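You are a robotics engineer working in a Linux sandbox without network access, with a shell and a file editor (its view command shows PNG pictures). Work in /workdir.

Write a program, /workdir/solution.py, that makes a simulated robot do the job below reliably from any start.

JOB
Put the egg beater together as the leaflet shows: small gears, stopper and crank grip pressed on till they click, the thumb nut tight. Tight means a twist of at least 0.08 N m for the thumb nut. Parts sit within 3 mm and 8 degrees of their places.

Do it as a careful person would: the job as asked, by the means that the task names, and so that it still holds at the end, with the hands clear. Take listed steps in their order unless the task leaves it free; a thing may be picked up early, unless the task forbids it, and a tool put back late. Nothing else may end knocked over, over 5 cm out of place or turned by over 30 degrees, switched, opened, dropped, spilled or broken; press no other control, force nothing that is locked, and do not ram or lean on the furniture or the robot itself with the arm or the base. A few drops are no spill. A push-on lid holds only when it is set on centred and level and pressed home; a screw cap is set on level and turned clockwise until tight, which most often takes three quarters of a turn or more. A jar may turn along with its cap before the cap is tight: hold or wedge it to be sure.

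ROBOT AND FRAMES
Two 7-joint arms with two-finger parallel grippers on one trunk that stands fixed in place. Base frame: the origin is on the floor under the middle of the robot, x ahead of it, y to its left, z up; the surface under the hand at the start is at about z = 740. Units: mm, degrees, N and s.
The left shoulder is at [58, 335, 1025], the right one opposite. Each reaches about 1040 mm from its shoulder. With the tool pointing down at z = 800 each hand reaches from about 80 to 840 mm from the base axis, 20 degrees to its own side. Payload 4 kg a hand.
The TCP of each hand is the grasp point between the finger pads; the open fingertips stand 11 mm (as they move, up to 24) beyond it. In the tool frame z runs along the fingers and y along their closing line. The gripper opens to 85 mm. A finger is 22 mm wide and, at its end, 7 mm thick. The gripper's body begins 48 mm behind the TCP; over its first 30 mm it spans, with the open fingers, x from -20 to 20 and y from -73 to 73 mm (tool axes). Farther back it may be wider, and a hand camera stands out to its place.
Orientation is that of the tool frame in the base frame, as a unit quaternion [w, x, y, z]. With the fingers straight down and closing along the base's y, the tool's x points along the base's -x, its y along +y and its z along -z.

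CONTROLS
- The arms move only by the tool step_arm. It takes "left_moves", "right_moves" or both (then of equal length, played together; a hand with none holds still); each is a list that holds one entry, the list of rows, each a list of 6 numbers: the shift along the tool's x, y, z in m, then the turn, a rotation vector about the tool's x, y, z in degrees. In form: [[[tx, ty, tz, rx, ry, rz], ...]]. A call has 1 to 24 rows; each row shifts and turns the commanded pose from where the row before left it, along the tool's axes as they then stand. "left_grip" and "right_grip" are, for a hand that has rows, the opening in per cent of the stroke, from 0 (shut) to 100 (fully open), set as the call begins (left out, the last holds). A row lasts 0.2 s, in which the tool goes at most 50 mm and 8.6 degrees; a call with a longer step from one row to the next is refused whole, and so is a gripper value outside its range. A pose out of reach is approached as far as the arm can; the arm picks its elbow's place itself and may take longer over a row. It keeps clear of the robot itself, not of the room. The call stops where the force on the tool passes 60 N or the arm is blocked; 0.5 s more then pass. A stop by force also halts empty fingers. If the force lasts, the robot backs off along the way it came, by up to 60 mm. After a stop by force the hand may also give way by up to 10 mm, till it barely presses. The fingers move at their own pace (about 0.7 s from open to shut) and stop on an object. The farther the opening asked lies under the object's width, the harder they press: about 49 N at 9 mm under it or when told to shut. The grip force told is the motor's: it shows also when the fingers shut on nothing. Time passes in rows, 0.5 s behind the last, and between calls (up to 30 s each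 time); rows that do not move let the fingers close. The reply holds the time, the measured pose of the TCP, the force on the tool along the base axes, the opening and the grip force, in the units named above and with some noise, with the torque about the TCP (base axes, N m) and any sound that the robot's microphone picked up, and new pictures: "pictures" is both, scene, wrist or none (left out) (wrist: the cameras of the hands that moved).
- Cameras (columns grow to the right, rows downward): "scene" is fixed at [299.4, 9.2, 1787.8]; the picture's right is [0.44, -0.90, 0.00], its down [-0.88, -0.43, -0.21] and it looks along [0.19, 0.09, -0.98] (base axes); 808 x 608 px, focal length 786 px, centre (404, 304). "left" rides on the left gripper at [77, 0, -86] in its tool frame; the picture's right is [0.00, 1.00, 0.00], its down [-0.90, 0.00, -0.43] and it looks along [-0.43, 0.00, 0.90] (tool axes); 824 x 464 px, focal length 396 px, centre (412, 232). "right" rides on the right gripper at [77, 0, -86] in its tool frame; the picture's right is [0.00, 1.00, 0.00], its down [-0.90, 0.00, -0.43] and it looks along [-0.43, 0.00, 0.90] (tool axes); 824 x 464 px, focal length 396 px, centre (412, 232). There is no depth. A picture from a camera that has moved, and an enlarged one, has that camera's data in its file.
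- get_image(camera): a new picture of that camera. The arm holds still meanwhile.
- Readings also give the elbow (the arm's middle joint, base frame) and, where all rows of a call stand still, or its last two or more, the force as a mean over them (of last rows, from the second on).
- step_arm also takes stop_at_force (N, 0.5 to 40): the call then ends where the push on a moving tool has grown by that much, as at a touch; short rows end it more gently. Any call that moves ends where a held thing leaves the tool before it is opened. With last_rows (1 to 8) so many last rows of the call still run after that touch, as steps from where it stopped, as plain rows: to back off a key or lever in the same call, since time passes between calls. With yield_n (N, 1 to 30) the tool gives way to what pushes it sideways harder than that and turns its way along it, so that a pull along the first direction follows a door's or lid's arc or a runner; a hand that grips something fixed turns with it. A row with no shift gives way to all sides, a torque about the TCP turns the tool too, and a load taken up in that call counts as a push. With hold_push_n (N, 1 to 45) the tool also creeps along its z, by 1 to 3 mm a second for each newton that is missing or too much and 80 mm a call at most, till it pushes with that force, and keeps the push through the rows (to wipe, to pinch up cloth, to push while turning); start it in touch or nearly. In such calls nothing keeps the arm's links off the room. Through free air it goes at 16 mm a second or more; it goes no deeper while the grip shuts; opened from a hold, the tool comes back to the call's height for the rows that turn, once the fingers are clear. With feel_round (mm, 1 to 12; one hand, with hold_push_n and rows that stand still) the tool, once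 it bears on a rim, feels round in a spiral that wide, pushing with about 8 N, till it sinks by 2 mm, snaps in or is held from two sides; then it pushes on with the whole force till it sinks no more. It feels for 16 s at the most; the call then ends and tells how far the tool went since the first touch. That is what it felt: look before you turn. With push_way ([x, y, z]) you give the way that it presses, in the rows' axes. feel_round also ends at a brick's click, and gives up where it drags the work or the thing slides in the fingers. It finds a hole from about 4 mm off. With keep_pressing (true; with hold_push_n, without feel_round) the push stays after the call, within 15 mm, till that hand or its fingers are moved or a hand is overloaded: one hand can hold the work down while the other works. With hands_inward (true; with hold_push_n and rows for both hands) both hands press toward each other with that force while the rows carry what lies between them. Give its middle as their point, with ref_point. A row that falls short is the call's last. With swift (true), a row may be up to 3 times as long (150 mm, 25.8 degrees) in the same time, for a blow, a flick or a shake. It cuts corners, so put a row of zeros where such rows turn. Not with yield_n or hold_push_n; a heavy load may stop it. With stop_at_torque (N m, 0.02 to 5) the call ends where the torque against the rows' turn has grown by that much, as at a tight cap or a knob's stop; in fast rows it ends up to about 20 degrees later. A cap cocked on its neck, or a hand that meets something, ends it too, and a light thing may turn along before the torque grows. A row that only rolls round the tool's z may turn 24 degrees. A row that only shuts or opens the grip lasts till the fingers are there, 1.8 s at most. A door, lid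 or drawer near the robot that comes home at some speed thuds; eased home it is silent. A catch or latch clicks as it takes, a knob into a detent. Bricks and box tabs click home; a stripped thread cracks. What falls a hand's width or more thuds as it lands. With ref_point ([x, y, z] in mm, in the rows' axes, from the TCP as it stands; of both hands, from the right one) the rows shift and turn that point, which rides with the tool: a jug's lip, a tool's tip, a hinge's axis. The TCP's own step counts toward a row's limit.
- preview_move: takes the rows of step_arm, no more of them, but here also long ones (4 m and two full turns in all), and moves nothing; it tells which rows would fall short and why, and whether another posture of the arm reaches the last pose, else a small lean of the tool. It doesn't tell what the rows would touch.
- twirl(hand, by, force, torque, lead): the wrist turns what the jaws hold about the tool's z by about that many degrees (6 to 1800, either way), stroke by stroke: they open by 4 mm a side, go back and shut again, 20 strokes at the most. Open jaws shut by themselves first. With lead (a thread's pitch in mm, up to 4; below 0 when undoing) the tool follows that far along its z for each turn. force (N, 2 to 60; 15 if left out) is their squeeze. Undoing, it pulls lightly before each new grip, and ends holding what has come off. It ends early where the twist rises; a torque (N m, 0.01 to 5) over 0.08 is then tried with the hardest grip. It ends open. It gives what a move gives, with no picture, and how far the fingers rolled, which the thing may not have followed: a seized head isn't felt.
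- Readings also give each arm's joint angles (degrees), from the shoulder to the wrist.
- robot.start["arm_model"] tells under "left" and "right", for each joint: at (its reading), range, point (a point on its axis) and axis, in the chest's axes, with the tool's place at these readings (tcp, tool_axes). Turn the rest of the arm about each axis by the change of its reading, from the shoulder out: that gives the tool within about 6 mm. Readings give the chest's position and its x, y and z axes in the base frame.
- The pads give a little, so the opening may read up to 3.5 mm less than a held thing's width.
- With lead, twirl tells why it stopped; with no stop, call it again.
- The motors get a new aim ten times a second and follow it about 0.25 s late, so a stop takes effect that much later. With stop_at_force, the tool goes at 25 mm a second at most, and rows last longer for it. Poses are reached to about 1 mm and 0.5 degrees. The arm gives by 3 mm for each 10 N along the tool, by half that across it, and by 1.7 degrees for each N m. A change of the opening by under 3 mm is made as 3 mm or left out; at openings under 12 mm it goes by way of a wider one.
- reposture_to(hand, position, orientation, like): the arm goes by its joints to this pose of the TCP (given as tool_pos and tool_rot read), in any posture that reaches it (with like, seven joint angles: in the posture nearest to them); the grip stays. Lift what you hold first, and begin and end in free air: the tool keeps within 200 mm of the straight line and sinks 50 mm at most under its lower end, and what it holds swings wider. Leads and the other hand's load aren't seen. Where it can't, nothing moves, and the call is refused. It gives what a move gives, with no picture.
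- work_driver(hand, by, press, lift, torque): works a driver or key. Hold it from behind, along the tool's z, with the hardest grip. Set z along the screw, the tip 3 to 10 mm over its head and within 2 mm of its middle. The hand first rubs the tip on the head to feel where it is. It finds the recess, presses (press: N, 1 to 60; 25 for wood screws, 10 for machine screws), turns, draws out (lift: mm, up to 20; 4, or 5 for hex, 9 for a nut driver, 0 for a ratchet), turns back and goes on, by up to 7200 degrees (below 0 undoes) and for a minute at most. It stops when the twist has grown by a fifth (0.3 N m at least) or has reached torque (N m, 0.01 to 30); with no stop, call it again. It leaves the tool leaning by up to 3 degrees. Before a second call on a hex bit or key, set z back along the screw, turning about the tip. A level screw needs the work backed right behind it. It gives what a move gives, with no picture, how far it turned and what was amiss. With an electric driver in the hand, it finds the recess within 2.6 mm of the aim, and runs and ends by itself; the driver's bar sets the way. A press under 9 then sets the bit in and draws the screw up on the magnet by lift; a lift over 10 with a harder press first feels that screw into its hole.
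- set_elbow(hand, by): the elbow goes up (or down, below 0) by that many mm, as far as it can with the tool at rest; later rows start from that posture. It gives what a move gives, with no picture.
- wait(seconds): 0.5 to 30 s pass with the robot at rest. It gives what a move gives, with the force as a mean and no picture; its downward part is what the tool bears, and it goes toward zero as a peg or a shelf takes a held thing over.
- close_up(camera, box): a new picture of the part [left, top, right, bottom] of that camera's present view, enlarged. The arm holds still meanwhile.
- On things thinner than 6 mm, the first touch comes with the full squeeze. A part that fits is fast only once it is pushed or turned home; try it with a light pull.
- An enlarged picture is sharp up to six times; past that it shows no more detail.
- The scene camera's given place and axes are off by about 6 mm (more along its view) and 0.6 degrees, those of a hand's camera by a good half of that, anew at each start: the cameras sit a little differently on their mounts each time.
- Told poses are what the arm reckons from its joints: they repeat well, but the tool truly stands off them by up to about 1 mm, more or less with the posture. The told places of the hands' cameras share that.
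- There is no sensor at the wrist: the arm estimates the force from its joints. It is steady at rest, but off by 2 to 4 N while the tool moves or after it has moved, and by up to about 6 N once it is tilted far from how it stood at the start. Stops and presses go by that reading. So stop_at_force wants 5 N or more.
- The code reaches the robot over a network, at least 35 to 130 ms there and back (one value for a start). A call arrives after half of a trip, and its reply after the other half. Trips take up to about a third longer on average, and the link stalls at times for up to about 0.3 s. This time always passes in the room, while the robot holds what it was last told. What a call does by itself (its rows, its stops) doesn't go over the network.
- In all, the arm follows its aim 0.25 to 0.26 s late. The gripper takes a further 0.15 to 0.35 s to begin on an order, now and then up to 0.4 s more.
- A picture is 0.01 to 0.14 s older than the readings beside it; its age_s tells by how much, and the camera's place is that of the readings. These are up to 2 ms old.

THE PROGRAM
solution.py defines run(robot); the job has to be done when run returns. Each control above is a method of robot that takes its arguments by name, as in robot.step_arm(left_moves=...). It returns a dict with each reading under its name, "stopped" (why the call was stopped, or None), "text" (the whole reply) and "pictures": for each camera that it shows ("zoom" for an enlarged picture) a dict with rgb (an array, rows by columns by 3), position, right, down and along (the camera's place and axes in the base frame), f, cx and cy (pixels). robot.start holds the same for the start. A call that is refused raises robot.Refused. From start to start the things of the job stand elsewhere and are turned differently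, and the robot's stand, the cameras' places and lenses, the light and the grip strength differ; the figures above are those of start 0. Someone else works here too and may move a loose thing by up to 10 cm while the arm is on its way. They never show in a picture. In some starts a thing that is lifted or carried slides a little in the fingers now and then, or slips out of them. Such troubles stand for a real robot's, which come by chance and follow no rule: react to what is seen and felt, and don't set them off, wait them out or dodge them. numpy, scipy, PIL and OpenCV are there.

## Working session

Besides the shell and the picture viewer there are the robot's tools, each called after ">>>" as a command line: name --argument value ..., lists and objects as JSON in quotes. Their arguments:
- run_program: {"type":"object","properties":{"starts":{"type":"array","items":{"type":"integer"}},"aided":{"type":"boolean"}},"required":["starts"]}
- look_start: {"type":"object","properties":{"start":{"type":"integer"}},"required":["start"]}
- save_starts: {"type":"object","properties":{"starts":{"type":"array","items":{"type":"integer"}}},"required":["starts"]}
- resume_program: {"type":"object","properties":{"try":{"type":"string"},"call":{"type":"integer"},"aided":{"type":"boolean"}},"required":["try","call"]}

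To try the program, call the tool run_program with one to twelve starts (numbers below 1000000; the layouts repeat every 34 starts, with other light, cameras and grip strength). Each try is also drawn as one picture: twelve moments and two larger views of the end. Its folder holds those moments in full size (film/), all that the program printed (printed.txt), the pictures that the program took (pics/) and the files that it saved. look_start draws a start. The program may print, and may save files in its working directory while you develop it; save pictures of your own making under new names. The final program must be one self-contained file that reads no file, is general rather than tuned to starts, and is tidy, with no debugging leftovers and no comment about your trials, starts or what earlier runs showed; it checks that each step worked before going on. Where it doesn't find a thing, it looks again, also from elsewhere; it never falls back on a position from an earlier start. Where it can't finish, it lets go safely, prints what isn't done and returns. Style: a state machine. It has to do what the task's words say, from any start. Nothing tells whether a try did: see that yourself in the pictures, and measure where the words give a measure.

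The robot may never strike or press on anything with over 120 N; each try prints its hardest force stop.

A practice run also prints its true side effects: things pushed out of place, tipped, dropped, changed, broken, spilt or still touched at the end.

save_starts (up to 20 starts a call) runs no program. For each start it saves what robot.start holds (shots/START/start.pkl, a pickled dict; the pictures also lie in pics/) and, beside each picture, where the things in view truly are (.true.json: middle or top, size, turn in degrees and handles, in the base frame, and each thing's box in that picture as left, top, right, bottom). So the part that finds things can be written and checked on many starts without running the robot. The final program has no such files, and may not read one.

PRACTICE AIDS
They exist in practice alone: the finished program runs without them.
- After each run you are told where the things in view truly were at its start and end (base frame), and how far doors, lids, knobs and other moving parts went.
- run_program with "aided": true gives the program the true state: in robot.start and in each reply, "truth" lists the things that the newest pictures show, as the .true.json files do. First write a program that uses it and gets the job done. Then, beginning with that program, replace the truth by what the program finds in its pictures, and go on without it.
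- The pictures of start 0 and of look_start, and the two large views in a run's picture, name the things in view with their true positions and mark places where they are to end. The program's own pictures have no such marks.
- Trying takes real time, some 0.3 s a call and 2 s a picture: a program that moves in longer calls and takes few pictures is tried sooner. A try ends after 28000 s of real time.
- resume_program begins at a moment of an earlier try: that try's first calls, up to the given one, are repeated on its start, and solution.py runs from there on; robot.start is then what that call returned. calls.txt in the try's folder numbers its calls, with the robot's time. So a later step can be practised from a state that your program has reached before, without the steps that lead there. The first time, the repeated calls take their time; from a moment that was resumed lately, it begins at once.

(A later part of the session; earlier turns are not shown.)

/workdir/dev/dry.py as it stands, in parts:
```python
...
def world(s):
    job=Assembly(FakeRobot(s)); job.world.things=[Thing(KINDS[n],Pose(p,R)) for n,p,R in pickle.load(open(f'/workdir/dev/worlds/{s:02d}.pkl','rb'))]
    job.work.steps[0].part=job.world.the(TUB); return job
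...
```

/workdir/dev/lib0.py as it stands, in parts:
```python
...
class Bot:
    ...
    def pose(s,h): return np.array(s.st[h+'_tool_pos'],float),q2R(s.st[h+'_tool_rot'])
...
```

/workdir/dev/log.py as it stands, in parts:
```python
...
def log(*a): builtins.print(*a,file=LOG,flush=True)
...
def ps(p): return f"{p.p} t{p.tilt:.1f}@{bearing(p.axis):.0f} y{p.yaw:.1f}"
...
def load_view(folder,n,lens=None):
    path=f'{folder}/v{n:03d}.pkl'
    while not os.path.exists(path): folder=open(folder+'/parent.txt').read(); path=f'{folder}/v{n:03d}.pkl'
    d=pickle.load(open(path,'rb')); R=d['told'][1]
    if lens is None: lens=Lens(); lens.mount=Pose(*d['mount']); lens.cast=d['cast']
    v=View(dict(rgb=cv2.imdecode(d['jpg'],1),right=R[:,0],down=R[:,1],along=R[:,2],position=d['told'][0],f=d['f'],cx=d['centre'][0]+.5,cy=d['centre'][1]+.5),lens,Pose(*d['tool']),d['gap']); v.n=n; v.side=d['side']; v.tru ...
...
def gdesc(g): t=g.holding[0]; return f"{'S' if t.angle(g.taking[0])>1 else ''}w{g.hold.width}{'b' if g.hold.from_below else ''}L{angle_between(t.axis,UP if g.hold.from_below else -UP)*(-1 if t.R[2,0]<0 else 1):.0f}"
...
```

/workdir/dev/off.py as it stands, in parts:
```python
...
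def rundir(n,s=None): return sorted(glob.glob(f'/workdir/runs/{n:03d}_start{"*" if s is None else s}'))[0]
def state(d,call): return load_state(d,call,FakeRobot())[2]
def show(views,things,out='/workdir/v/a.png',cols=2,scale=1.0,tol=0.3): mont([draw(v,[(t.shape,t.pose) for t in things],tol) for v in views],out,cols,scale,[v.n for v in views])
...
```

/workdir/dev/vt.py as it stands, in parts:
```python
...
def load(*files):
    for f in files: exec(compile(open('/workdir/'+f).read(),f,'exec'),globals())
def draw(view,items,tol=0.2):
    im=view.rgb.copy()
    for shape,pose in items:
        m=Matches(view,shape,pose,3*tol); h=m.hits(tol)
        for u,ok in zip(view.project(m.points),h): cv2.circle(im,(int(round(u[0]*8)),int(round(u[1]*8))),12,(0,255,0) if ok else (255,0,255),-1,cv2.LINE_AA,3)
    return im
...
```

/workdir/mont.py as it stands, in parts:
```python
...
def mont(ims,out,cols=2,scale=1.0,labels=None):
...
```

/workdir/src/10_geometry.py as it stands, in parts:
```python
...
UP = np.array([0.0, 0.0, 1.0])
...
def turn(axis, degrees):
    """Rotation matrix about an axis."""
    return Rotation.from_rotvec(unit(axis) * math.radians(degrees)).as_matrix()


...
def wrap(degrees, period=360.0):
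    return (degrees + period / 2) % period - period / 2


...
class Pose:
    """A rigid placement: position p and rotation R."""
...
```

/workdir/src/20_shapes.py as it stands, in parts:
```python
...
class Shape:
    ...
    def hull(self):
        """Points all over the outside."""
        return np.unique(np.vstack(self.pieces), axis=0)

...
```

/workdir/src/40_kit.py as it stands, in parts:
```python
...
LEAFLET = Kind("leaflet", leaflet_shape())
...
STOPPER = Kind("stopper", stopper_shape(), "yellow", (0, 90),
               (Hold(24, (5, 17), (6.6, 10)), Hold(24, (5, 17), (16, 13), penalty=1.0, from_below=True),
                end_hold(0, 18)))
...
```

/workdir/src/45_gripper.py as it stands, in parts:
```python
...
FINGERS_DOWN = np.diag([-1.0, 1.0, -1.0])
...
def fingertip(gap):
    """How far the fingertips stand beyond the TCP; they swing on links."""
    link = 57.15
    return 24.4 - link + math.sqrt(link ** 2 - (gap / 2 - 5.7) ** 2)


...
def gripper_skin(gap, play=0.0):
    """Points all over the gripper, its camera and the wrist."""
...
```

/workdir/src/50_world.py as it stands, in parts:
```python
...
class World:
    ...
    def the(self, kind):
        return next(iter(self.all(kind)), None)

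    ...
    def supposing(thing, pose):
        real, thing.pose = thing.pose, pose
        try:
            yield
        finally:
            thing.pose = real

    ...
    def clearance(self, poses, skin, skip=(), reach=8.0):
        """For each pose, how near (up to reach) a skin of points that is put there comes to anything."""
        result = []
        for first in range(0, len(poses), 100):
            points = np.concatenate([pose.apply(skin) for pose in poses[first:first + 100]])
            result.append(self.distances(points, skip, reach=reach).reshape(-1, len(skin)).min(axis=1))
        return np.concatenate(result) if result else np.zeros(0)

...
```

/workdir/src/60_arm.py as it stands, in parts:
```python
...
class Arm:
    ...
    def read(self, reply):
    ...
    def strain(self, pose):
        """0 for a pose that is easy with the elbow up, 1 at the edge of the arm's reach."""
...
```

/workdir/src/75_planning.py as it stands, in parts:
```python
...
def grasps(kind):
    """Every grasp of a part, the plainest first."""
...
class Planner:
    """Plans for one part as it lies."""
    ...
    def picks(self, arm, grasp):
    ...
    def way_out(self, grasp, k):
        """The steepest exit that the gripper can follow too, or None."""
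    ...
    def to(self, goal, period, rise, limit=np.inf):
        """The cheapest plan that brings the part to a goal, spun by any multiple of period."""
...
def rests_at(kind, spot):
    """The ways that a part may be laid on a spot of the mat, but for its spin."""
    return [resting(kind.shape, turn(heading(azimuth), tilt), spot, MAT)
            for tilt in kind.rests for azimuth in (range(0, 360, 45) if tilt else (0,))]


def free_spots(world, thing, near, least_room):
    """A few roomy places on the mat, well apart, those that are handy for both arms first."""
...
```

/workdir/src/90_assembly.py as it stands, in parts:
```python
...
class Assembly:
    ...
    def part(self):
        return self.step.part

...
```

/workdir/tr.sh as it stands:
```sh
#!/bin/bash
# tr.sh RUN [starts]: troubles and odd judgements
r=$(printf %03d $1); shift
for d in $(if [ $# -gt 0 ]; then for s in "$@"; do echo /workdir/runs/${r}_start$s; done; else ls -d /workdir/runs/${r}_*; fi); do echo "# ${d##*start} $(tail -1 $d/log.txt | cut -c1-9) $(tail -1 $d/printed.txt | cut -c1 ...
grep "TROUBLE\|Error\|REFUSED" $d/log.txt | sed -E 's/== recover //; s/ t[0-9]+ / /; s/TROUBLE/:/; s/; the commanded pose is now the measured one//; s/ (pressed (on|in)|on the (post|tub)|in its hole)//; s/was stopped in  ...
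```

```bash
cd /workdir; grep -c REFUSED runs/024_*/log.txt; N=6 ./tr.sh 24 | cut -c1-190; cat src/30_vision.py | sed -n 150,313p
```

```text
runs/024_start0/log.txt:0
runs/024_start10/log.txt:0
runs/024_start11/log.txt:3
runs/024_start16/log.txt:0
runs/024_start17/log.txt:0
runs/024_start23/log.txt:0
runs/024_start26/log.txt:0
runs/024_start31/log.txt:0
runs/024_start4/log.txt:1
runs/024_start5/log.txt:0
# 0 real 1849 The egg beater is put together.
# 10 real 1767 Not done: stopper pressed in; crank wheel on the post; colla
@335 stopper : the left arm fell short at pick:2117 travel:1193 go:1132
@433 stopper : the stopper is not to be seen in its place at check:2255
@536 stopper : no loose stopper is to be seen at next_step:2078
@621 stopper : no loose stopper is to be seen at next_step:2078
@712 stopper : no loose stopper is to be seen at next_step:2078
@806 stopper : no loose stopper is to be seen at next_step:2078
# 11 real 1785 Not done: crank wheel on the post; collar on the post; thumb
   #265 reposture_to REFUSED it found no way there; nothing moved
   #336 reposture_to REFUSED it found no way there; nothing moved
   #337 reposture_to REFUSED it found no way there; nothing moved
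@441 crank wheel : the fingers missed the crank wheel at pick:2132
@547 crank wheel : no loose crank wheel is to be seen at next_step:2078
@648 crank wheel : no loose crank wheel is to be seen at next_step:2078
# 16 real 2088 The egg beater is put together.
# 17 real 1772 The egg beater is put together.
# 23 real 2772 Not done: crank grip pressed on. The last trouble: no loose 
@828 crank grip : the crank grip is not to be seen in its place at check:2255
@932 crank grip : the crank grip is not where it was at locate:2084
@1029 crank grip : no loose crank grip is to be seen at next_step:2078
@1127 crank grip : no loose crank grip is to be seen at next_step:2078
@1175 crank grip : the crank grip is not where it was at locate:2084
@1264 crank grip : no loose crank grip is to be seen at next_step:2078
# 26 real 2270 The egg beater is put together.
@302 second small gear : the small gear is not where it was at pick:2121
@505 collar : the collar is not where it was at pick:2121
@535 collar : no camera can be brought to the crank grip at take_stock:2065 take_stock:1583 inspect:1603 views_round:1598
@818 crank grip : no camera can be brought to the crank grip at locate:2083 inspect:1603 views_round:1598
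@889 crank grip : the crank grip is not where it was at locate:2084
# 31 real 2807 Not done: crank grip pressed on. The last trouble: no loose 
@197 first small gear : the small gear is not where it was at pick:2121
@306 second small gear : the small gear is not where it was at pick:2121
@847 crank grip : the crank grip is not to be seen in its place at check:2255
@941 crank grip : no loose crank grip is to be seen at next_step:2078
@990 crank grip : the crank grip is not where it was at pick:2121
@1093 crank grip : no loose crank grip is to be seen at next_step:2078
# 4 real 1989 Not done: stopper pressed in; crank wheel on the post; colla
   #58 reposture_to REFUSED it found no way there; nothing moved
@199 second whisk : the whisk is not where it was at pick:2121
@447 stopper : the stopper cannot be taken as it lies at choose_grasp:2096
@497 stopper : the stopper cannot be taken as it lies at choose_grasp:2096
@559 stopper : the stopper cannot be taken as it lies at choose_grasp:2096
@621 stopper : the stopper cannot be taken as it lies at choose_grasp:2096
# 5 real 2145 The egg beater is put together.
        """Offset (px) and strength of the most fitting edge along each normal, within reach (px)."""
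        n = int(np.clip(math.ceil(math.log2(max(reach, 1.0) / 9.0)), 0, 4))
        span = int(max(3, math.ceil(reach / 2 ** n)))
        steps = np.arange(-span - 2, span + 3, dtype=np.float32)
        across = np.array([-2.0, -1.0, 0.0, 1.0, 2.0])
        tangents = normals[:, ::-1] * [1, -1]
        grid = (pixels[:, None, None] / 2 ** n + steps[:, None, None] * normals[:, None, None]
                + across[:, None] * tangents[:, None, None]).astype(np.float32)
        strips = cv2.remap(self.level(n), grid.reshape(len(pixels), -1, 2), None, cv2.INTER_LINEAR,
                           borderMode=cv2.BORDER_REPLICATE)
        profile = strips.reshape(len(pixels), len(steps), len(across), 3).mean(axis=2)
        change = profile[:, 2:] - profile[:, :-2]
        grey = change.mean(axis=2, keepdims=True)
        slope = np.sqrt(grey[..., 0] ** 2 + 2.0 * ((change - grey) ** 2).sum(axis=2))
        before, here, after = slope[:, :-2], slope[:, 1:-1], slope[:, 2:]
        merit = np.where((here >= before) & (here > after), here / (here + 0.15), 0.0)
        merit *= np.exp(-0.5 * (steps[2:-2] / (0.7 * span)) ** 2)
        rows, best = np.arange(len(pixels)), merit.argmax(axis=1)
        a, b, c = before[rows, best], here[rows, best], after[rows, best]
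        fine = np.clip(0.5 * (a - c) / np.minimum(a - 2 * b + c, -1e-6), -0.5, 0.5)
        return (steps[2:-2][best] + fine) * 2 ** n, np.where(merit[rows, best] > 0, b, 0.0)


class Matches:
    """A shape's visible edge points in one view, with how far off (mm) the picture's edges lie."""

    FAINT = 0.03

    def __init__(self, view, shape, pose, reach, screens=()):
        camera = view.camera
        points, tangents = shape.contour(pose.local(camera.p))
        points, tangents = pose.apply(points), tangents @ pose.R.T
        planes = np.cross(unit(points - camera.p), tangents)
        keep = view.frames(points) & ~view.fingers_hide(points) & (np.linalg.norm(planes, axis=1) > 0.2)
        for other, place in screens:
            keep &= ~other.hides(place.local(points), place.local(camera.p))
        self.points, self.normals = points[keep], unit(planes[keep])
        self.offsets = self.strengths = np.zeros(0)
        self.pixel = 1.0
        if keep.any():
            flat = (self.normals @ camera.R)[:, :2]
            stretch = view.scale(self.points) / np.linalg.norm(flat, axis=1)
            self.pixel = 1.0 / float(np.median(stretch))
            found, self.strengths = view.search(view.project(self.points), unit(flat), reach / self.pixel)
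            self.offsets = found / stretch
        self.reach = max(reach, 3.0 * self.pixel)

    def weights(self, left=None):
        left = self.offsets if left is None else left
        return (self.strengths / (self.strengths + 3 * self.FAINT) * (self.strengths > self.FAINT / 2)
                / (1.0 + (left / (0.3 * self.reach)) ** 2) ** 2)

    def hits(self, tolerance):
        return (np.abs(self.offsets) < max(tolerance, 1.2 * self.pixel)) & (self.strengths > self.FAINT)


def motion_rows(points, normals, origin):
    """How the edge offsets answer a shift, and a turn about origin."""
    return np.hstack([normals, np.cross(points - origin, normals)])


def solve_edges(found, rows, stiffness, pull=0.0):
    """The step that best takes out the edge offsets, heeding stray ones less and less."""
    stacked, offsets = np.vstack(rows), np.concatenate([m.offsets for m in found])
    step = np.zeros(len(stiffness))
    for _ in range(3):
        w = np.concatenate([m.weights(m.offsets - r @ step) for m, r in zip(found, rows)])
        step = np.linalg.solve((stacked.T * w) @ stacked + stiffness, (stacked.T * w) @ offsets - pull)
    return step


FREE = np.eye(6)
UPRIGHT = FREE[:, [0, 1, 2, 5]]
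LEVEL = FREE[:, [0, 1, 5]]


def across(view, pose):
    """The motions that one picture tells well: shifts across the line of sight, level ones by choice, and spin."""
    shifts = unit(frame(pose.p - view.camera.p)[:, :2].T * (1.0, 1.0, 0.1))
    return np.column_stack([(*shifts[0], 0, 0, 0), (*shifts[1], 0, 0, 0), (0, 0, 0, *pose.axis)])


def fit(shape, pose, views, reach, freedom=FREE, screens=(), tolerance=0.25):
    """Move a shape onto the edges within reach of it; its pose, and the share of its edges that are borne out.

    Each view may sway a little from the others, as the arm stands off its told pose.
    """
    tolerance = max([tolerance] + [0.8 / float(view.scale(pose.p)) for view in views[:1]])
    count, own = len(views), freedom.shape[1]
    sway = np.zeros((count, 3))
    for reach in np.geomspace(max(reach, 1.5 * tolerance), 1.5 * tolerance, 7):
        found = [Matches(view, shape, pose.shifted(off), reach, screens) for view, off in zip(views, sway)]
        if sum(len(m.points) for m in found) < 12:
            return pose, 0.0
        rows = [np.hstack([motion_rows(m.points, m.normals, pose.p) @ freedom, np.kron(pick, m.normals)])
                for m, pick in zip(found, np.eye(count))]
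        spring = 25.0 * reach ** 2 if count > 1 else 1e6
        stiffness = np.diag(np.concatenate([(0.02, 0.02, 0.02, 5, 5, 5) @ freedom ** 2, np.full(3 * count, spring)]))
        step = solve_edges(found, rows, stiffness, np.concatenate([np.zeros(own), spring * sway.ravel()]))
        pose, sway = pose.nudged(freedom @ step[:own]), sway + step[own:].reshape(count, 3)
    hits = np.concatenate([Matches(view, shape, pose.shifted(off), 3 * tolerance, screens).hits(tolerance)
                           for view, off in zip(views, sway)])
    return pose, float(hits.sum()) / max(len(hits), 30)


def fit_closely(shape, pose, views, reach, freedom=FREE, screens=(), tries=10):
    """Fit again from poses round the best so far, as a fit may settle on a neighbouring edge."""
    chance = np.random.default_rng(0)
    spread = 0.45 * reach * np.repeat([1.0, 1.3 / shape.radius], 3)
    best, vain = fit(shape, pose, views, 0.4 * reach, freedom, screens), 0
    if best[1] < 0.9:
        best = max(best, fit(shape, pose, views, reach, freedom, screens), key=lambda result: result[1])
    while vain < tries and best[1] < 0.9:
        start = best[0].nudged(spread * (freedom @ chance.normal(size=freedom.shape[1])))
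        found = fit(shape, start, views, 0.7 * reach, freedom, screens)
        vain = 0 if found[1] > best[1] + 0.02 else vain + 1
        best = max(best, found, key=lambda result: result[1])
    return best


def scan(shape, poses, shifts, views, slack, keep=4, screens=()):
    """Try each pose at each shift against the pictures' edges; the best few that differ, best first."""
    support, shown = np.zeros((2, len(poses), len(shifts)), np.float32)
    most = np.zeros((len(poses), 1))
    for view, (k, pose) in itertools.product(views, enumerate(poses)):
        eye = view.camera.p
        points, tangents = shape.contour(pose.local(eye), 150)
        points, tangents = pose.apply(points), tangents @ pose.R.T
        for other, place in screens:
            free = ~other.hides(place.local(points), place.local(eye))
            points, tangents = points[free], tangents[free]
        if len(points):
            answer = view.edge_support(points, tangents, shifts, slack * float(view.scale(poses[0].p)))
            support[k], shown[k], most[k] = support[k] + answer[0], shown[k] + answer[1], max(most[k, 0], len(points))
    ranked = []
    for pose, scores in zip(poses, support / (shown + 0.4 * most + 10)):
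        for _ in range(max(2, keep // len(poses))):
            best = int(scores.argmax())
            ranked.append((scores[best], pose.shifted(shifts[best])))
            scores[np.linalg.norm(shifts - shifts[best], axis=1) < 4 * slack] = -np.inf
    found = []
    for _, pose in sorted(ranked, key=lambda item: -item[0]):
        if len(found) < keep and not any(shape.alike(pose, other, 4 * slack) for other in found):
            found.append(pose)
    return found


def level_shifts(reach_x, reach_y, step):
    x, y = (step * np.arange(-round(reach / step), round(reach / step) + 1) for reach in (reach_x, reach_y))
    return np.stack(np.meshgrid(x, y, [0.0]), axis=-1).reshape(-1, 3)


def calibrate(shape, pose, views):
    """Correct the mount of the camera that took these views of one thing, which stands level at a known height."""
    lens = views[0].lens
    stiffness = np.diag([0.01, 0.01, 1.0, 0.05, 0.05, 0.05, 2e3, 2e3, 2e3])
    for reach in np.geomspace(16.0, 0.7, 16):
        found = [Matches(view, shape, pose, reach) for view in views]
        rows = [np.hstack([motion_rows(m.points, m.normals, pose.p) @ LEVEL,
                           -motion_rows(view.told.local(m.points), m.normals @ view.told.R, lens.mount.p)])
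                for view, m in zip(views, found)]
        step = solve_edges(found, rows, stiffness)
        pose, lens.mount = pose.nudged(LEVEL @ step[:3]), lens.mount.nudged(step[3:])
    return fit(shape, pose, views, 2.0, LEVEL)
```

```bash
cd /workdir; for p in "26 @296" "26 @499" "31 @19" "31 @30" "4 @19"; do set -- $p; grep -B9 "TROUBLE.*not where it was at pick" runs/024_start$1/log.txt > /dev/null; done; for s in 26 31 4; do grep -B7 "TROUBLE.*not where it was at pick" runs/024_start$s/log.txt | grep -E "recognise|fit_closely|== pick" | cut -c1-170; done; grep -B12 -A1 "TROUBLE the left arm fell short" runs/024_start10/log.txt | cut -c1-200;  grep -B14 "TROUBLE no camera" runs/024_start26/log.txt | cut -c1-160 | head -40
```

```text
   recognise small gear v65,66 0.98 [646.88 -17.47 748.16] t0.0@0 y-3.3
== pick @299 t887 second small gear pressed on right cost 0.9 w31L0 relay False way [0. 0. 1.] tool-tilt 0
   fit_closely small gear v67 f3 [648.56 -18.31 748.14] t0.0@0 y-5.1 d[ 1.68 -0.83 -0.01] a1.8 ok 0.00
   recognise collar v111,112 0.82 [549.1  -21.41 747.91] t0.0@0 y4.1
== pick @502 t1271 collar on the post right cost 0.8 w26L0 relay False way [0. 0. 1.] tool-tilt 0
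   fit_closely collar v113 f3 [548.58 -20.85 748.03] t0.0@0 y4.1 d[-0.52  0.56  0.03] a0.0 ok 0.00
   recognise small gear v44,45 0.95 [520.38  19.12 749.08] t0.0@0 y-1.7
== pick @194 t665 first small gear pressed on left cost 0.0 w31L0 relay False way [0. 0. 1.] tool-tilt 0
   fit_closely small gear v46 f3 [518.24  18.65 748.98] t0.0@0 y-4.9 d[-2.14 -0.47 -0.1 ] a3.3 ok 0.13
   recognise small gear v68,69 0.97 [262.22  -6.15 747.89] t0.0@0 y3.7
== pick @300 t892 second small gear pressed on left cost 0.0 w31L0 relay False way [0. 0. 1.] tool-tilt 0
   fit_closely small gear v70 f3 [262.65  -6.47 748.02] t0.0@0 y3.8 d[ 0.43 -0.32  0.02] a0.1 ok 0.00
   recognise crank grip v179,180 0.52 [ 189.79 -348.    748.23] t71.9@-94 y-2.4
== pick @985 t2084 crank grip pressed on right cost 6.8 w23L30 relay False way [0. 0. 1.] tool-tilt 43
   fit_closely crank grip v181 f3 [ 186.35 -347.32  748.44] t71.9@-94 y-2.4 d[-3.45  0.67  0.13] a0.2 ok 0.19
   recognise crank grip v234,235 0.45 [ 164.44 -216.23  753.72] t93.1@2 y-116.2
   recognise crank grip v236,237 0.53 [ 163.39 -185.59  748.  ] t82.6@0 y-42.0
== pick @1204 t2436 crank grip pressed on left cost 3.7 w23L50 relay False way [0. 0. 1.] tool-tilt 33
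   fit_closely crank grip v238 f3 [ 165.64 -185.4   748.41] t82.6@0 y-24.3 d[ 2.25  0.2  -0.43] a3.3 ok 0.05
   recognise crank grip v265,266 0.53 [191.43 -22.97 744.23] t32.1@82 y-0.9
== pick @1315 t2624 crank grip pressed on right cost 0.7 w23L10 relay False way [0. 0. 1.] tool-tilt 25
   fit_closely crank grip v267 f3 [189.95 -23.05 744.46] t32.1@82 y1.9 d[-1.48 -0.07 -0.01] a3.3 ok 0.13
   recognise whisk v45,46 0.24 [ 846.68 -379.55  763.27] t84.3@-125 y-30.7
   recognise whisk v47,48 0.59 [ 842.08 -368.43  754.99] t156.8@112 y56.9
== pick @196 t766 second whisk in its hole right cost 6.3 w26bL60 relay True way [0. 0. 1.] tool-tilt 39
   fit_closely whisk v49 f3 [ 843.03 -367.73  755.92] t156.8@112 y57.7 d[0.95 0.7  0.03] a0.9 ok 0.35
   fit_closely deck v70,71 f3 [426.31 -55.45 833.  ] t0.0@0 y106.2 d[0.24 0.21 0.  ] a0.1 ok 0.87
   fit deck v70,71 f4 [426.31 -55.49 833.13] t0.0@0 y106.2 d[-0.   -0.03  0.13] a0.0 ok 0.87
   fit_closely small gear v70,71 f6 [438.57 -97.66 837.04] t0.4@54 y-28.4 d[ 0.39  0.35 -0.7 ] a0.8 ok 0.89
   fit_closely whisk v70,71 f3 [438.62 -97.68 833.13] t0.0@0 y16.1 d[0.56 0.35 0.  ] a0.5 ok 0.83
== judge @324 t901 second small gear pressed on offset [ 0.05 -0.09] tilt 0.4 fastened True
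== next_step @324 t901 second small gear pressed on 
== locate @324 t901 stopper pressed in 
   recognise stopper v72,73 0.96 [291.02 -17.03 747.16] t0.0@0 y-0.2
== choose_grasp @330 t909 stopper pressed in 
== pick @330 t909 stopper pressed in left cost 0.0 w24L0 relay False way [0. 0. 1.] tool-tilt 0
   #334 step_arm l {'left_grip': 40.0} -> [316.3 133.9 900.2] F[-0.5  0.2 -0.5] M[ 0.1  -0.21  0.1 ] gap 34.4 g0.1  
   #335 step_arm l {'left_grip': 40.0} -> [295.4  11.8 846.3] F[-0.1 -1.3 -0.5] M[ 0.26 -0.07 -0.03] gap 34.4 g0.1  left hand out of reach, approached as far as the arm can: row 8 (row 8: the arm woul
== recover @335 t918 stopper pressed in TROUBLE the left arm fell short at pick:2117 travel:1193 go:1132
   #336 step_arm l {'left_grip': 52.2} -> [295.4  11.9 846.3] F[-0.2 -1.4 -0.5] M[ 0.25 -0.1  -0.04] gap 44.3 g0.0  
   fit_closely collar v113 f3 [548.58 -20.85 748.03] t0.0@0 y4.1 d[-0.52  0.56  0.03] a0.0 ok 0.00
== recover @505 t1275 collar on the post TROUBLE the collar is not where it was at pick:2121
   #506 step_arm r {'right_gri': 54.6} -> [549.5 -22.2 817.5] F[-0.8  0.8  1.1] M[ 0.04 -0.17 -0.06] gap 46.5 g0.0  
== look_afresh @507 t1276 collar on the post 
   find_large deck plate 0.99 [ 590.61 -134.16  833.21] t0.0@0 y-86.5
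   fit_closely deck v114,115 f3 [ 590.63 -134.27  833.  ] t0.0@0 y-86.5 d[ 0.02 -0.12  0.  ] a0.0 ok 0.84
   fit deck v114,115 f4 [ 590.63 -134.22  833.55] t0.0@0 y-86.5 d[0.   0.05 0.55] a0.0 ok 0.85
== take_stock @535 t1301 collar on the post 
   find_large mat 0.95 [ 559.15 -136.48  740.  ] t0.0@0 y3.1
   fit leaflet v116,117,118,119 f3 [797.03 -12.69 740.  ] t0.0@0 y4.4 d[0.36 1.19 0.  ] a0.0 ok 0.95
   fit whisk stand v116,117,118,119 f3 [ 671.52 -365.59  748.  ] t0.0@0 y93.5 d[-0.33  0.25  0.  ] a0.3 ok 0.90
   find_parts crank grip [('[ 651.53 -177.91  757.14] t101.8@35 y-73.0', 0.6)]
   find_parts thumb nut [('[469.03 -79.96 747.64] t0.0@0 y2.9', 0.77)]
   find_parts collar [('[549.18 -20.9  746.26] t0.0@0 y-6.2', 0.86)]
== recover @535 t1329 collar on the post TROUBLE no camera can be brought to the crank grip at take_stock:2065 take_stock:1583 inspect:1603 views_round:1598
--
   #797 step_arm r {'right_gri': 0.0} -> [ 593.1 -134.4  891.6] F[0.9 1.9 2.1] M[-0.04  0.1  -0.19] gap 29.7 g50.7  
   #798 step_arm r {'hold_push': 10.0} -> [ 593.6 -134.   891.2] F[-0.7  0.3 11.1] M[-0.15  0.01  0.32] gap 30.0 g50.3  
   #799 step_arm r {'right_gri': 47.1} -> [ 593.6 -134.   891.2] F[0.6 0.8 2. ] M[-0.11  0.01 -0.18] gap 39.5 g0.1  
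   #805 step_arm r {'right_gri': 0.0} -> [ 592.3 -134.6  890.9] F[-1.   2.   1.7] M[ 0.22 -0.26 -0.14] gap 29.7 g50.7  
   #806 step_arm r {'hold_push': 10.0} -> [ 593.5 -134.1  890.3] F[-1.4 -0.7  9.1] M[ 0.09 -0.2   0.36] gap 30.0 g51.3  
   #807 step_arm r {'right_gri': 47.1} -> [ 593.6 -134.1  890.4] F[-0.4 -0.6  2.1] M[ 0.12 -0.21 -0.15] gap 39.5 g0.2  
== check @810 t1953 thumb nut tight 
   #814 preview short
   fit_closely deck v151,152 f3 [ 594.27 -134.49  833.  ] t0.0@0 y-88.1 d[1.14 0.32 0.  ] a1.5 ok 0.87
   fit deck v151,152 f4 [ 594.18 -134.52  833.56] t0.0@0 y-88.1 d[-0.09 -0.03  0.56] a0.0 ok 0.87
   fit_closely thumb nut v151,152 f6 [ 594.35 -134.13  865.51] t0.7@-122 y-74.5 d[-0.04  0.28 -0.05] a4.3 ok 0.85
== judge @818 t1963 thumb nut tight offset [ 0.43 -0.05] tilt 0.7 fastened True
== next_step @818 t1963 thumb nut tight 
== locate @818 t1963 crank grip pressed on 
== recover @818 t1963 crank grip pressed on TROUBLE no camera can be brought to the crank grip at locate:2083 inspect:1603 views_round:1598
```

```bash
cd /workdir; grep "#335" runs/024_start10/log.txt | cut -c150-; cat > dev/x1.py <<'E'
exec(open('/workdir/dev/off.py').read())
ims=[]
for s,n,call in ((26,67,299),(26,113,502),(31,46,194),(31,70,300)):
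    d=rundir(24,s); job=state(d,call); v=load_view(d,n)
    ims.append(draw(v,[(job.part.shape,job.part.pose)],0.3))
    print(s,n,job.part.pose.p,[t['centre'] for t in v.truth if t['name'] in ('small gear','spacer collar','collar')])
mont(ims,'/workdir/v/a.png',2,0.6)
E
python3 dev/x1.py 2>&1 | cut -c1-300
```

```text
d as far as the arm can: row 8 (row 8: the arm would meet the robot's body; short by 14.0 mm and 4.0 degrees)
26 67 [646.88 -17.47 748.16] [[646.0, -17.0, 754.0], [592.0, -179.0, 843.0]]
26 113 [549.1  -21.41 747.91] [[587.0, -89.0, 843.0], [594.0, -178.0, 843.0]]
31 46 [520.38  19.12 749.08] [[520.0, 18.0, 754.0], [261.0, -7.0, 754.0]]
31 70 [262.22  -6.15 747.89] [[432.0, 97.0, 843.0], [311.0, 21.0, 754.0]]
```

View /workdir/v/a.png

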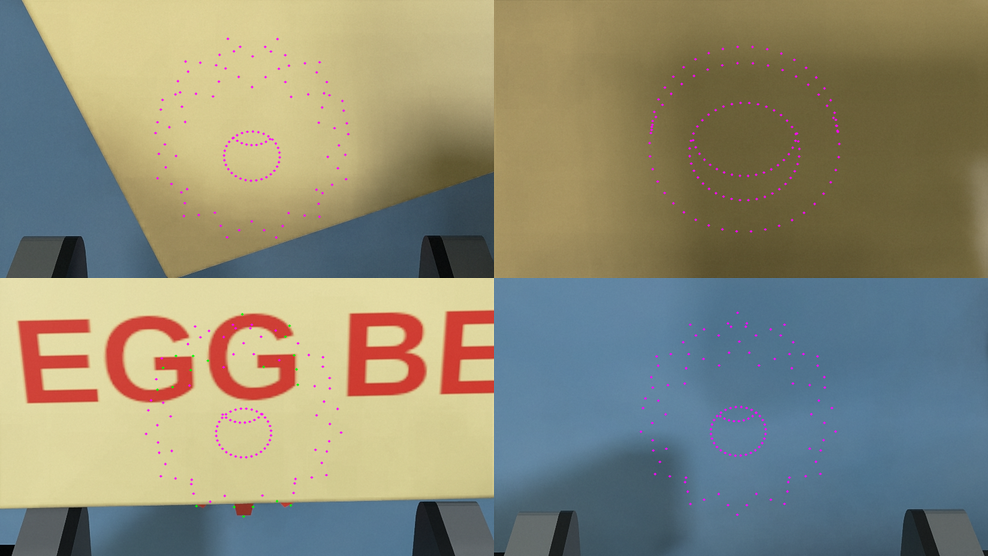

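```bash
cd /workdir; grep -E "== (locate|choose_grasp) .*stopper" runs/024_start4/log.txt | head -3; cat > dev/x1.py <<'E'
exec(open('/workdir/dev/off.py').read())
d=rundir(24,4); job=state(d,447)
for t in job.world.things: print(t.kind.name,ps(t.pose))
L=open(d+'/log.txt').read()
ns=eval(re.findall(r'recognise stopper v([\d,]+)',L[:L.index('== recover @447')])[-1])
show([load_view(d,n) for n in ns]+[load_view(d,n) for n in (5,8)],[job.part],cols=2,scale=0.7)
E
python3 dev/x1.py 2>&1 | cut -c1-300
```

```text
== locate @441 t1328 stopper pressed in 
== choose_grasp @447 t1338 stopper pressed in 
== locate @491 t1420 stopper pressed in 
mat [568.78 -15.77 740.  ] t0.0@0 y-1.3
leaflet [778.26  82.59 740.  ] t0.0@0 y0.5
whisk stand [ 662.65 -253.29  748.  ] t0.0@0 y88.2
tub [612.11 -34.25 748.53] t0.0@0 y123.6
deck [611.95 -35.18 833.53] t0.0@0 y122.7
whisk [587.89   1.78 833.53] t0.0@0 y99.0
crank wheel [402.44 293.32 747.64] t0.0@0 y11.5
stopper [743.09 -41.48 751.54] t89.8@-1 y82.6
crank grip [ 416.37 -158.09  759.56] t88.7@4 y2.5
thumb nut [478.99  79.15 748.64] t0.0@0 y-0.3
collar [732.42  45.38 748.27] t0.0@0 y-0.3
whisk [634.96 -72.36 833.53] t0.0@0 y137.0
small gear [587.88   1.58 837.53] t0.0@0 y137.4
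small gear [635.15 -71.91 837.53] t0.0@0 y137.7
```

View /workdir/v/a.png

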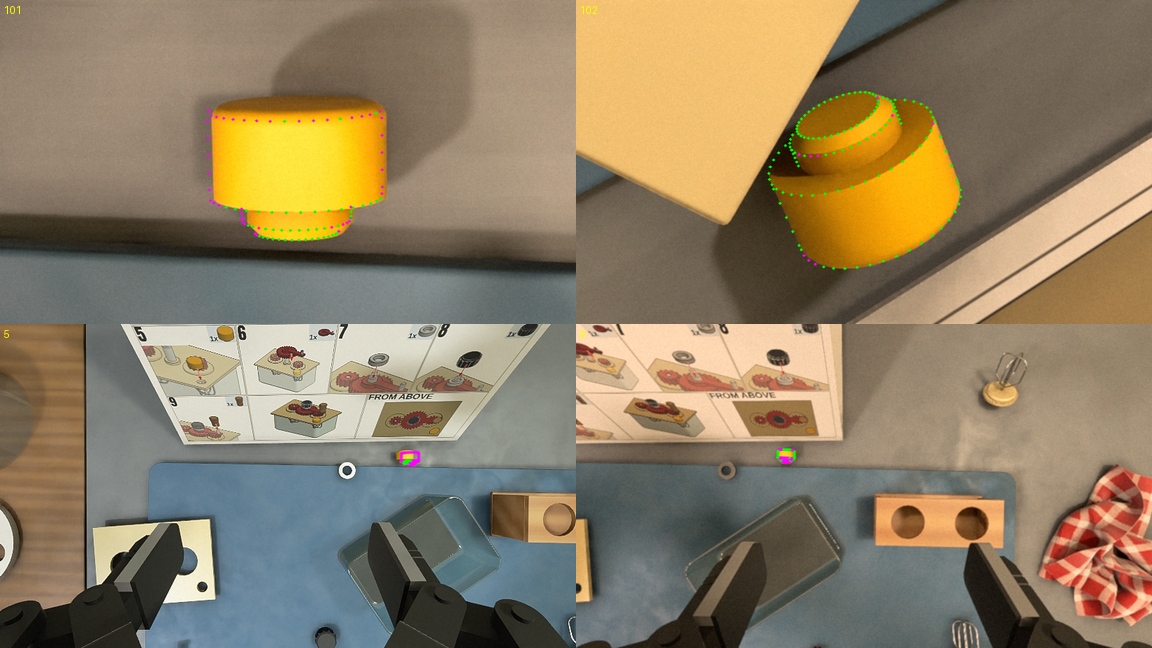

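```bash
cd /workdir; cat dev/sub.py; cat src/10_geometry.py | sed -n 1,107p; grep -n "def \|^class " src/20_shapes.py; sed -n '/def distance/,/^$/p' src/20_shapes.py; grep -E "wheel|gear deck" runs/024_start*/printed.txt | head -3; ls runs/024_start0 | grep -v pkl
```

```text
def sub(p,a,b,n=1):
    p='/workdir/'+p; s=open(p).read(); assert s.count(a)>=1,(p,a); open(p,'w').write(s.replace(a,b,n))
import contextlib
import functools
import itertools
import math
import re
from dataclasses import dataclass, field

import cv2
import numpy as np
from scipy.spatial.transform import Rotation

# ---------------------------------------------------------------------------
# Geometry (mm and degrees)
# ---------------------------------------------------------------------------

UP = np.array([0.0, 0.0, 1.0])


def unit(v):
    v = np.asarray(v, float)
    return v / np.maximum(np.linalg.norm(v, axis=-1, keepdims=True), 1e-12)


def turn(axis, degrees):
    """Rotation matrix about an axis."""
    return Rotation.from_rotvec(unit(axis) * math.radians(degrees)).as_matrix()


def heading(degrees):
    return np.array([math.cos(math.radians(degrees)), math.sin(math.radians(degrees)), 0.0])


def bearing(v):
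    return math.degrees(math.atan2(v[1], v[0]))


def angle_between(a, b):
    return math.degrees(math.acos(np.clip(unit(a) @ unit(b), -1.0, 1.0)))


def wrap(degrees, period=360.0):
    return (degrees + period / 2) % period - period / 2


def frame(z, x_hint=(1.0, 0.0, 0.0)):
    """Rotation matrix with this z axis and its x axis as near to the hint as can be."""
    z = unit(z)
    y = np.cross(z, x_hint)
    if np.linalg.norm(y) < 1e-6:
        y = np.cross(z, (0.3, 1.0, 0.2))
    y = unit(y)
    return np.column_stack([np.cross(y, z), y, z])


class Pose:
    """A rigid placement: position p and rotation R."""

    def __init__(self, p=(0.0, 0.0, 0.0), R=None):
        self.p = np.array(p, float)
        self.R = np.eye(3) if R is None else np.array(R, float)

    def __matmul__(self, other):
        return Pose(self.p + self.R @ other.p, self.R @ other.R)

    def inverse(self):
        return Pose(-self.R.T @ self.p, self.R.T)

    def apply(self, points):
        return np.asarray(points, float) @ self.R.T + self.p

    def local(self, points):
        return (np.asarray(points, float) - self.p) @ self.R

    def shifted(self, offset):
        return Pose(self.p + offset, self.R)

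    def raised(self, mm):
        return self.shifted(UP * mm)

    def nudged(self, step):
        """Shifted by step[:3] and turned about its own origin by the rotation vector step[3:]."""
        return Pose(self.p + step[:3], Rotation.from_rotvec(step[3:]).as_matrix() @ self.R)

    def spun(self, degrees):
        return Pose(self.p, self.R @ turn(UP, degrees))

    def towards(self, other, share):
        vector = Rotation.from_matrix(other.R @ self.R.T).as_rotvec()
        return self.nudged(share * np.concatenate([other.p - self.p, vector]))

    def distance(self, other):
        return float(np.linalg.norm(other.p - self.p))

    def angle(self, other):
        return math.degrees(Rotation.from_matrix(other.R @ self.R.T).magnitude())

    @property
    def axis(self):
        return self.R[:, 2]

    @property
    def tilt(self):
        return angle_between(self.axis, UP)

    @property
    def yaw(self):
        return bearing(self.R[:, 0])
7:def rectangle(half_x, half_y):
11:def ring(radius, z, count):
16:def box_skin(low, high, spacing):
23:def excess_distance(*excesses):
29:def off_axis(q, at=(0.0, 0.0)):
34:class Shape:
39:    def __init__(self, spin_period=0.0):
50:    def add_edges(self, points, tangents):
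54:    def circle(self, radius, z, at=(0.0, 0.0), count=40):
58:    def line(self, a, b, count):
63:    def outline(self, corners, z, count):
67:    def rounded_outline(self, half_x, half_y, corner, z, count):
75:    def bulk(self, profile, at=(0.0, 0.0)):
82:    def lathe(self, profile, at=(0.0, 0.0), count=40, rims=None, flank=5):
95:    def block(self, low, high, opaque=True):
104:    def bore(self, radius, z0, z1, at=(0.0, 0.0), count=24, mouths=(0, 1)):
110:    def cog(self, teeth, root, tip, root_width, tip_width, height):
124:        def solid(q):
130:    def hull(self):
135:    def core(self):
144:    def middle(self):
148:    def radius(self):
151:    def misfit(self, a, b):
158:    def alike(self, a, b, slack):
162:    def contains(self, q):
170:    def distance(self, q):
181:    def hides(self, points, eye):
189:    def edges(self, eye):
202:    def contour(self, eye, count=None):
    def distance(self, q):
        """How far points are from the room that the thing takes up; below 0 inside it."""
        nearest, (x, y, z) = np.full(q.shape[:-1], np.inf), np.moveaxis(q, -1, 0).copy()
        for low, high in self.boxes:
            excesses = (np.maximum(a - v, v - b) for a, b, v in zip(low, high, (x, y, z)))
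            nearest = np.minimum(nearest, excess_distance(*excesses))
        for x0, y0, radius, z0, z1 in self.drums:
            aside = np.sqrt((x - x0) ** 2 + (y - y0) ** 2) - radius
            nearest = np.minimum(nearest, excess_distance(aside, np.maximum(z0 - z, z - z1)))
        return nearest

runs/024_start10/printed.txt:Not done: stopper pressed in; crank wheel on the post; collar on the post; thumb nut tight; crank grip pressed on. The last trouble: no loose stopper is to be seen.
runs/024_start11/printed.txt:Not done: crank wheel on the post; collar on the post; thumb nut tight; crank grip pressed on. The last trouble: no loose crank wheel is to be seen.
runs/024_start4/printed.txt:Not done: stopper pressed in; crank wheel on the post; collar on the post; thumb nut tight; crank grip pressed on. The last trouble: the stopper cannot be taken as it lies.
calls.txt
film
film.png
log.txt
pics
printed.txt
solution.py
```

```bash
cd /workdir; cat > dev/x1.py <<'E'
exec(open('/workdir/dev/off.py').read())
# wheel yaw against deck yaw over time, from the truth
for d in sorted(glob.glob('/workdir/runs/024_*')):
    out=[]
    for f in sorted(glob.glob(d+'/v*.pkl')):
        T={t['name']:t for t in pickle.load(open(f,'rb'))['truth'] or []}
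        if 'crank wheel' in T and 'gear deck' in T and T['crank wheel']['centre'][2]<860 and T['crank wheel']['centre'][2]>850:
            x=round(wrap(T['crank wheel']['yaw']-T['gear deck']['yaw']))
            if not out or out[-1][1]!=x: out.append((f[-7:-4],x))
    print(d[-7:],out)
d=rundir(24,4); job=state(d,447); w=job.world; th=job.part; c=th.middle
res=[]
for az in range(0,180,15):
  for lean in range(-60,61,5):
    for side in (-15,0,15):
      for flip in (0,180):
        R=turn(UP,az)@turn((1,0,0),side)@turn((0,1,0),lean)@FINGERS_DOWN@turn(UP,flip)
        y=R[:,1]; ext=np.ptp(th.hull@y); gap=round(ext)
        for deep in (0,-4):
          corner=fingertip(gap)*math.cos(math.radians(lean))+11*abs(math.sin(math.radians(lean)))
          t=Pose(c+UP*(corner-2-deep)-R[:,2]*[1,1,0]*(fingertip(gap)-6),R)
          st=[a.strain(t) for a in job.arms]
          if min(st)<1.15:
            skin=gripper_skin(gap,8.0)
            res.append((w.clearance([t],skin,(th,))[0],w.clearance([t],skin,(th,w.the(LEAFLET)))[0],az,lean,side,flip,deep,np.round(st,2)))
for r in sorted(res,key=lambda r:-r[0])[:14]: print(np.round(r[:2],1),*r[2:])
E
python3 dev/x1.py 2>&1 | cut -c1-300
```

```text
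_start0 [('092', 0), ('106', 1), ('110', 0), ('111', 1), ('113', 0), ('114', 1)]
start10 []
start11 [('086', -1), ('091', -21)]
start16 [('098', 0), ('115', 1), ('116', 0), ('119', 1), ('133', 2)]
start17 [('092', 0), ('112', -1), ('113', 0), ('120', 1)]
start23 [('102', 0), ('122', -1), ('123', 0)]
start26 [('109', 0), ('192', 1)]
start31 [('104', 0), ('121', -1), ('122', 0), ('125', -1), ('126', 1), ('137', 0)]
_start4 []
_start5 [('121', 0), ('128', 1), ('138', 0), ('153', 1), ('155', 0)]
[6.1 6.6] 0 -10 0 180 -4 [1.15 0.81]
[5.9 5.9] 15 -15 15 180 -4 [1.65 0.42]
[5.6 5.6] 15 -15 0 180 -4 [1.06 0.5 ]
[5.6 5.6] 165 5 0 180 -4 [1.36 1.09]
[4.9 5.6] 15 -10 0 180 -4 [1.24 0.77]
[4.5 4.5] 0 -10 15 180 -4 [1.58 0.51]
[4.3 4.3] 0 -15 -15 180 -4 [0.54 0.93]
[4.3 4.3] 0 -15 0 180 -4 [0.92 0.56]
[4. 4.] 15 -5 15 0 -4 [2.01 0.96]
[3.9 3.9] 0 -10 0 180 0 [1.15 0.8 ]
[3.8 3.8] 0 -10 15 180 0 [1.58 0.51]
[3.6 3.6] 0 -10 -15 0 -4 [0.78 1.17]
[3.6 3.6] 0 -10 -15 180 -4 [0.78 1.17]
[3.3 3.3] 0 0 15 0 -4 [2.03 1.02]
```

```bash
cd /workdir; cat > dev/x1.py <<'E'
exec(open('/workdir/dev/off.py').read())
d=rundir(24,4); job=state(d,447); w=job.world; th=job.part
P=Planner(th,job.arms)
print(len(P.exits))
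for g in grasps(STOPPER):
    for a in job.arms:
        c=P.picks(a,g)
        for k in np.flatnonzero(np.isfinite(c)):
            print(gdesc(g),round(g.cost,1),a.side,k,round(c[k],1),P.way_out(g,k))
seat=job.work.seat(job.step); print(ps(seat))
for spot in free_spots(w,th,(th.pose.p+seat.p)/2,22):
    print(spot)
    for rest in rests_at(STOPPER,spot)[:3]:
        first=P.to(rest,15,40.0); print('  ',first and first.cost)
        with w.supposing(th,rest):
            s=Planner(th,job.arms).to(seat,15,14); print('    second',s and s.cost)
    break
E
python3 dev/x1.py 2>&1 | cut -c1-300 | head -50
```

```text
16
[608.29  44.49 828.53] t0.0@0 y122.7
[573.17 179.18 748.  ]
   None
    second 0.11064763906165943
   None
    second 6.271721519315226
   None
    second 5.989281613036415
```

```bash
cd /workdir; cat > dev/x1.py <<'E'
exec(open('/workdir/dev/off.py').read())
d=rundir(24,31); ims=[]
for n,call in ((179,985),(237,1204),(265,1315)):
    job=state(d,call); ims.append(draw(load_view(d,n),[(job.part.shape,job.part.pose)],0.3))
d=rundir(24,11); job=state(d,344)
for n in (72,73): ims.append(draw(load_view(d,n),[(job.part.shape,job.part.pose)],0.3))
d=rundir(24,4); job=state(d,196)
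for n in (47,): ims.append(draw(load_view(d,n),[(job.part.shape,job.part.pose)],0.3))
mont(ims,'/workdir/v/a.png',3,0.55)
E
python3 dev/x1.py 2>&1 | cut -c1-300; cat runs/024_*/log.txt | grep "^   recognise" | sed -E 's/   recognise ([a-z ]+) v[0-9,]+ ([0-9.]+).*/\1 \2/' | sort | awk '{m=$NF; $NF=""; a[$0]=a[$0]" "m} END{for(k in a) print k, a[k]}' | sed 's/ 0\./ /g'
```

```text
thumb nut   73 86 87 87 88 89 89 90 90 90 90 90 91 91 92 92 92 92 93 94
crank grip   00 00 00 00 01 15 18 20 21 21 21 22 24 24 24 25 25 26 26 27 28 28 32 33 37 38 38 39 39 39 44 45 46 47 48 49 50 52 53 53 53 53 57 60 64 72 72 74 81 85 89 90 91 91 92 92 93 93 93 93 93 94 94 94 94 95 96 96 96 96 96 96 97 97 97 98 98 99
whisk   23 24 43 59 69 72 72 73 74 76 76 76 77 78 78 78 79 79 79 79 79 80 80 81 81 81 81 81 82 83 83 83 84 84 85 85 85 85 85 88 89 91 91
stopper   37 66 66 66 66 76 76 77 78 79 80 81 82 82 82 83 84 84 84 85 86 86 87 87 88 88 89 89 89 91 91 93 93 96 96 96 96 96 98 99
collar   00 42 58 67 76 76 77 77 77 78 78 78 80 80 80 80 80 82 82 83 83 85 86
crank wheel   21 21 23 25 25 26 26 26 60 82 83 84 84 84 85 85 85 85 85 86 86 86 86 87 87 87 88 88 89 89
small gear   49 65 81 89 92 93 94 94 95 95 95 95 95 96 96 96 96 96 96 96 96 96 96 97 97 97 97 97 97 97 97 97 97 98 98 98 98 98 98 98 98 98 98 99 99 99 99
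```

View /workdir/v/a.png

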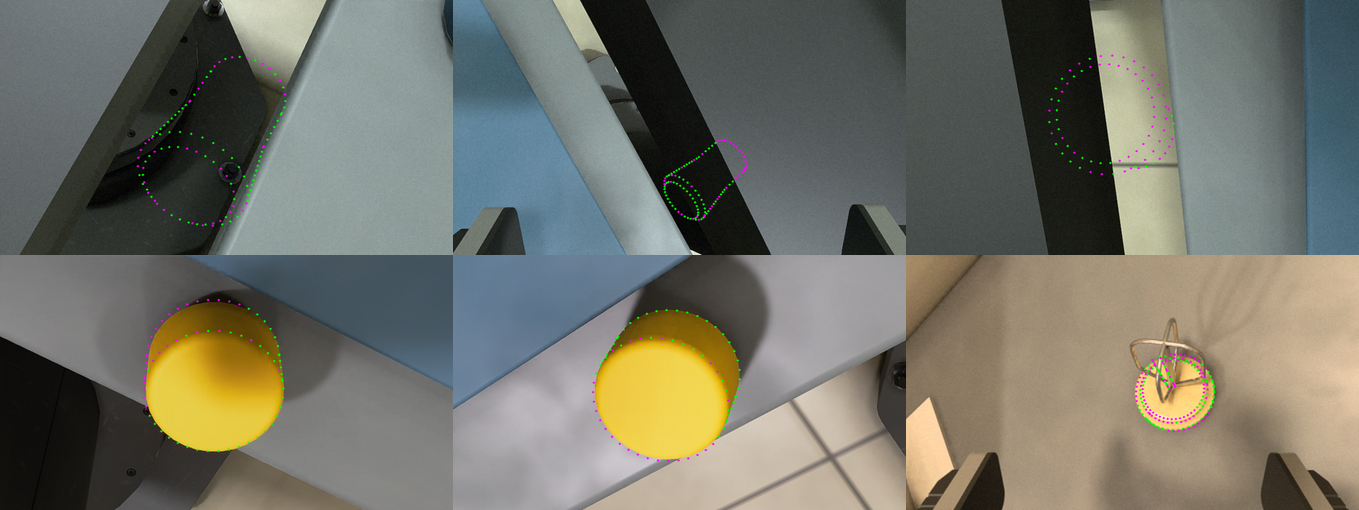

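```bash
cd /workdir; sed -n 6,75p src/30_vision.py; python3 - <<'E'
import json,glob
for n in range(34):
    T={t['name']:t for t in (lambda j: j if isinstance(j,list) else j.get('things'))(json.load(open(glob.glob(f'/workdir/shots/{n}/pics/*scene*.true.json')[0])))}
    if n==0: print(list(T))
E
```

```text
DIRECTIONS = 8
EDGE_UNIT, UNSEEN = 120.0, -128
GREY_AND_TINTS = np.vstack([np.full(3, 1 / 3), 1.4 * (np.eye(3) - 1 / 3)])


def disc(radius):
    return cv2.getStructuringElement(cv2.MORPH_ELLIPSE, (2 * radius + 1, 2 * radius + 1))


class Lens:
    """What has been learnt about one camera: how it really sits, and the tint that it gives to grey."""

    def __init__(self):
        self.mount = Pose()
        self.cast = np.zeros(2)


class View:
    """A picture from a hand's camera."""

    def __init__(self, picture, lens, tool, gap):
        self.rgb = np.ascontiguousarray(picture["rgb"])
        axes = np.column_stack([picture["right"], picture["down"], picture["along"]])
        self.told = Pose(picture["position"], Rotation.from_matrix(axes).as_matrix())
        self.f = float(picture["f"])
        self.centre = np.array([picture["cx"], picture["cy"]], float) - 0.5
        self.size = np.array(self.rgb.shape[1::-1])
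        self.lens, self.tool, self.gap = lens, tool, gap
        self.levels = []

    @property
    def camera(self):
        return self.told @ self.lens.mount

    def project(self, points):
        q = self.camera.local(points)
        return self.centre + self.f * q[..., :2] / np.maximum(q[..., 2:], 1.0)

    def rays(self, pixels):
        flat = (np.asarray(pixels, float) - self.centre) / self.f
        return unit(np.concatenate([flat, np.ones_like(flat[..., :1])], axis=-1) @ self.camera.R.T)

    def on_level(self, pixels, z):
        """Where the pixels' rays meet the level plane at height z."""
        rays, eye = self.rays(pixels), self.camera.p
        return eye + rays * (z - eye[2]) / np.minimum(rays[..., 2:], -1e-3)

    def scale(self, point):
        """Pixels per mm at a point."""
        return self.f / np.maximum(self.camera.local(point)[..., 2], 1.0)

    def frames(self, points, border=3.0):
        pixels = self.project(points)
        return np.all((pixels > border) & (pixels < self.size - 1 - border), axis=-1)

    def fingers_hide(self, points):
        """Whether the camera's own fingers are in the way of each point."""
        column, row = np.clip(np.rint(self.project(points)), 0, self.size - 1).astype(int).T
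        hidden = self.fingers[row, column]
        if hidden.any():
            eye = self.tool.local(self.camera.p)
            rays = self.tool.local(points[hidden]) - eye + 1e-9
            a, b = np.transpose(finger_blocks(self.gap) - eye, (1, 2, 0))[..., None] / rays.T[:, None]
            enter, leave = np.minimum(a, b).max(axis=0), np.maximum(a, b).min(axis=0)
            hidden[hidden] = ((enter < leave) & (enter < 1.0) & (leave > 0.0)).any(axis=0)
        return hidden

    def cover(self, point_sets, grow=0):
        """A mask of the picture's pixels that the convex hulls of some sets of points take up."""
['beater tub', 'gear deck', 'whisk head', 'crank wheel', 'steel collar', 'small gear', 'thumb nut', 'crank grip', 'filler stopper', 'egg beater board', 'whisk stand']
```

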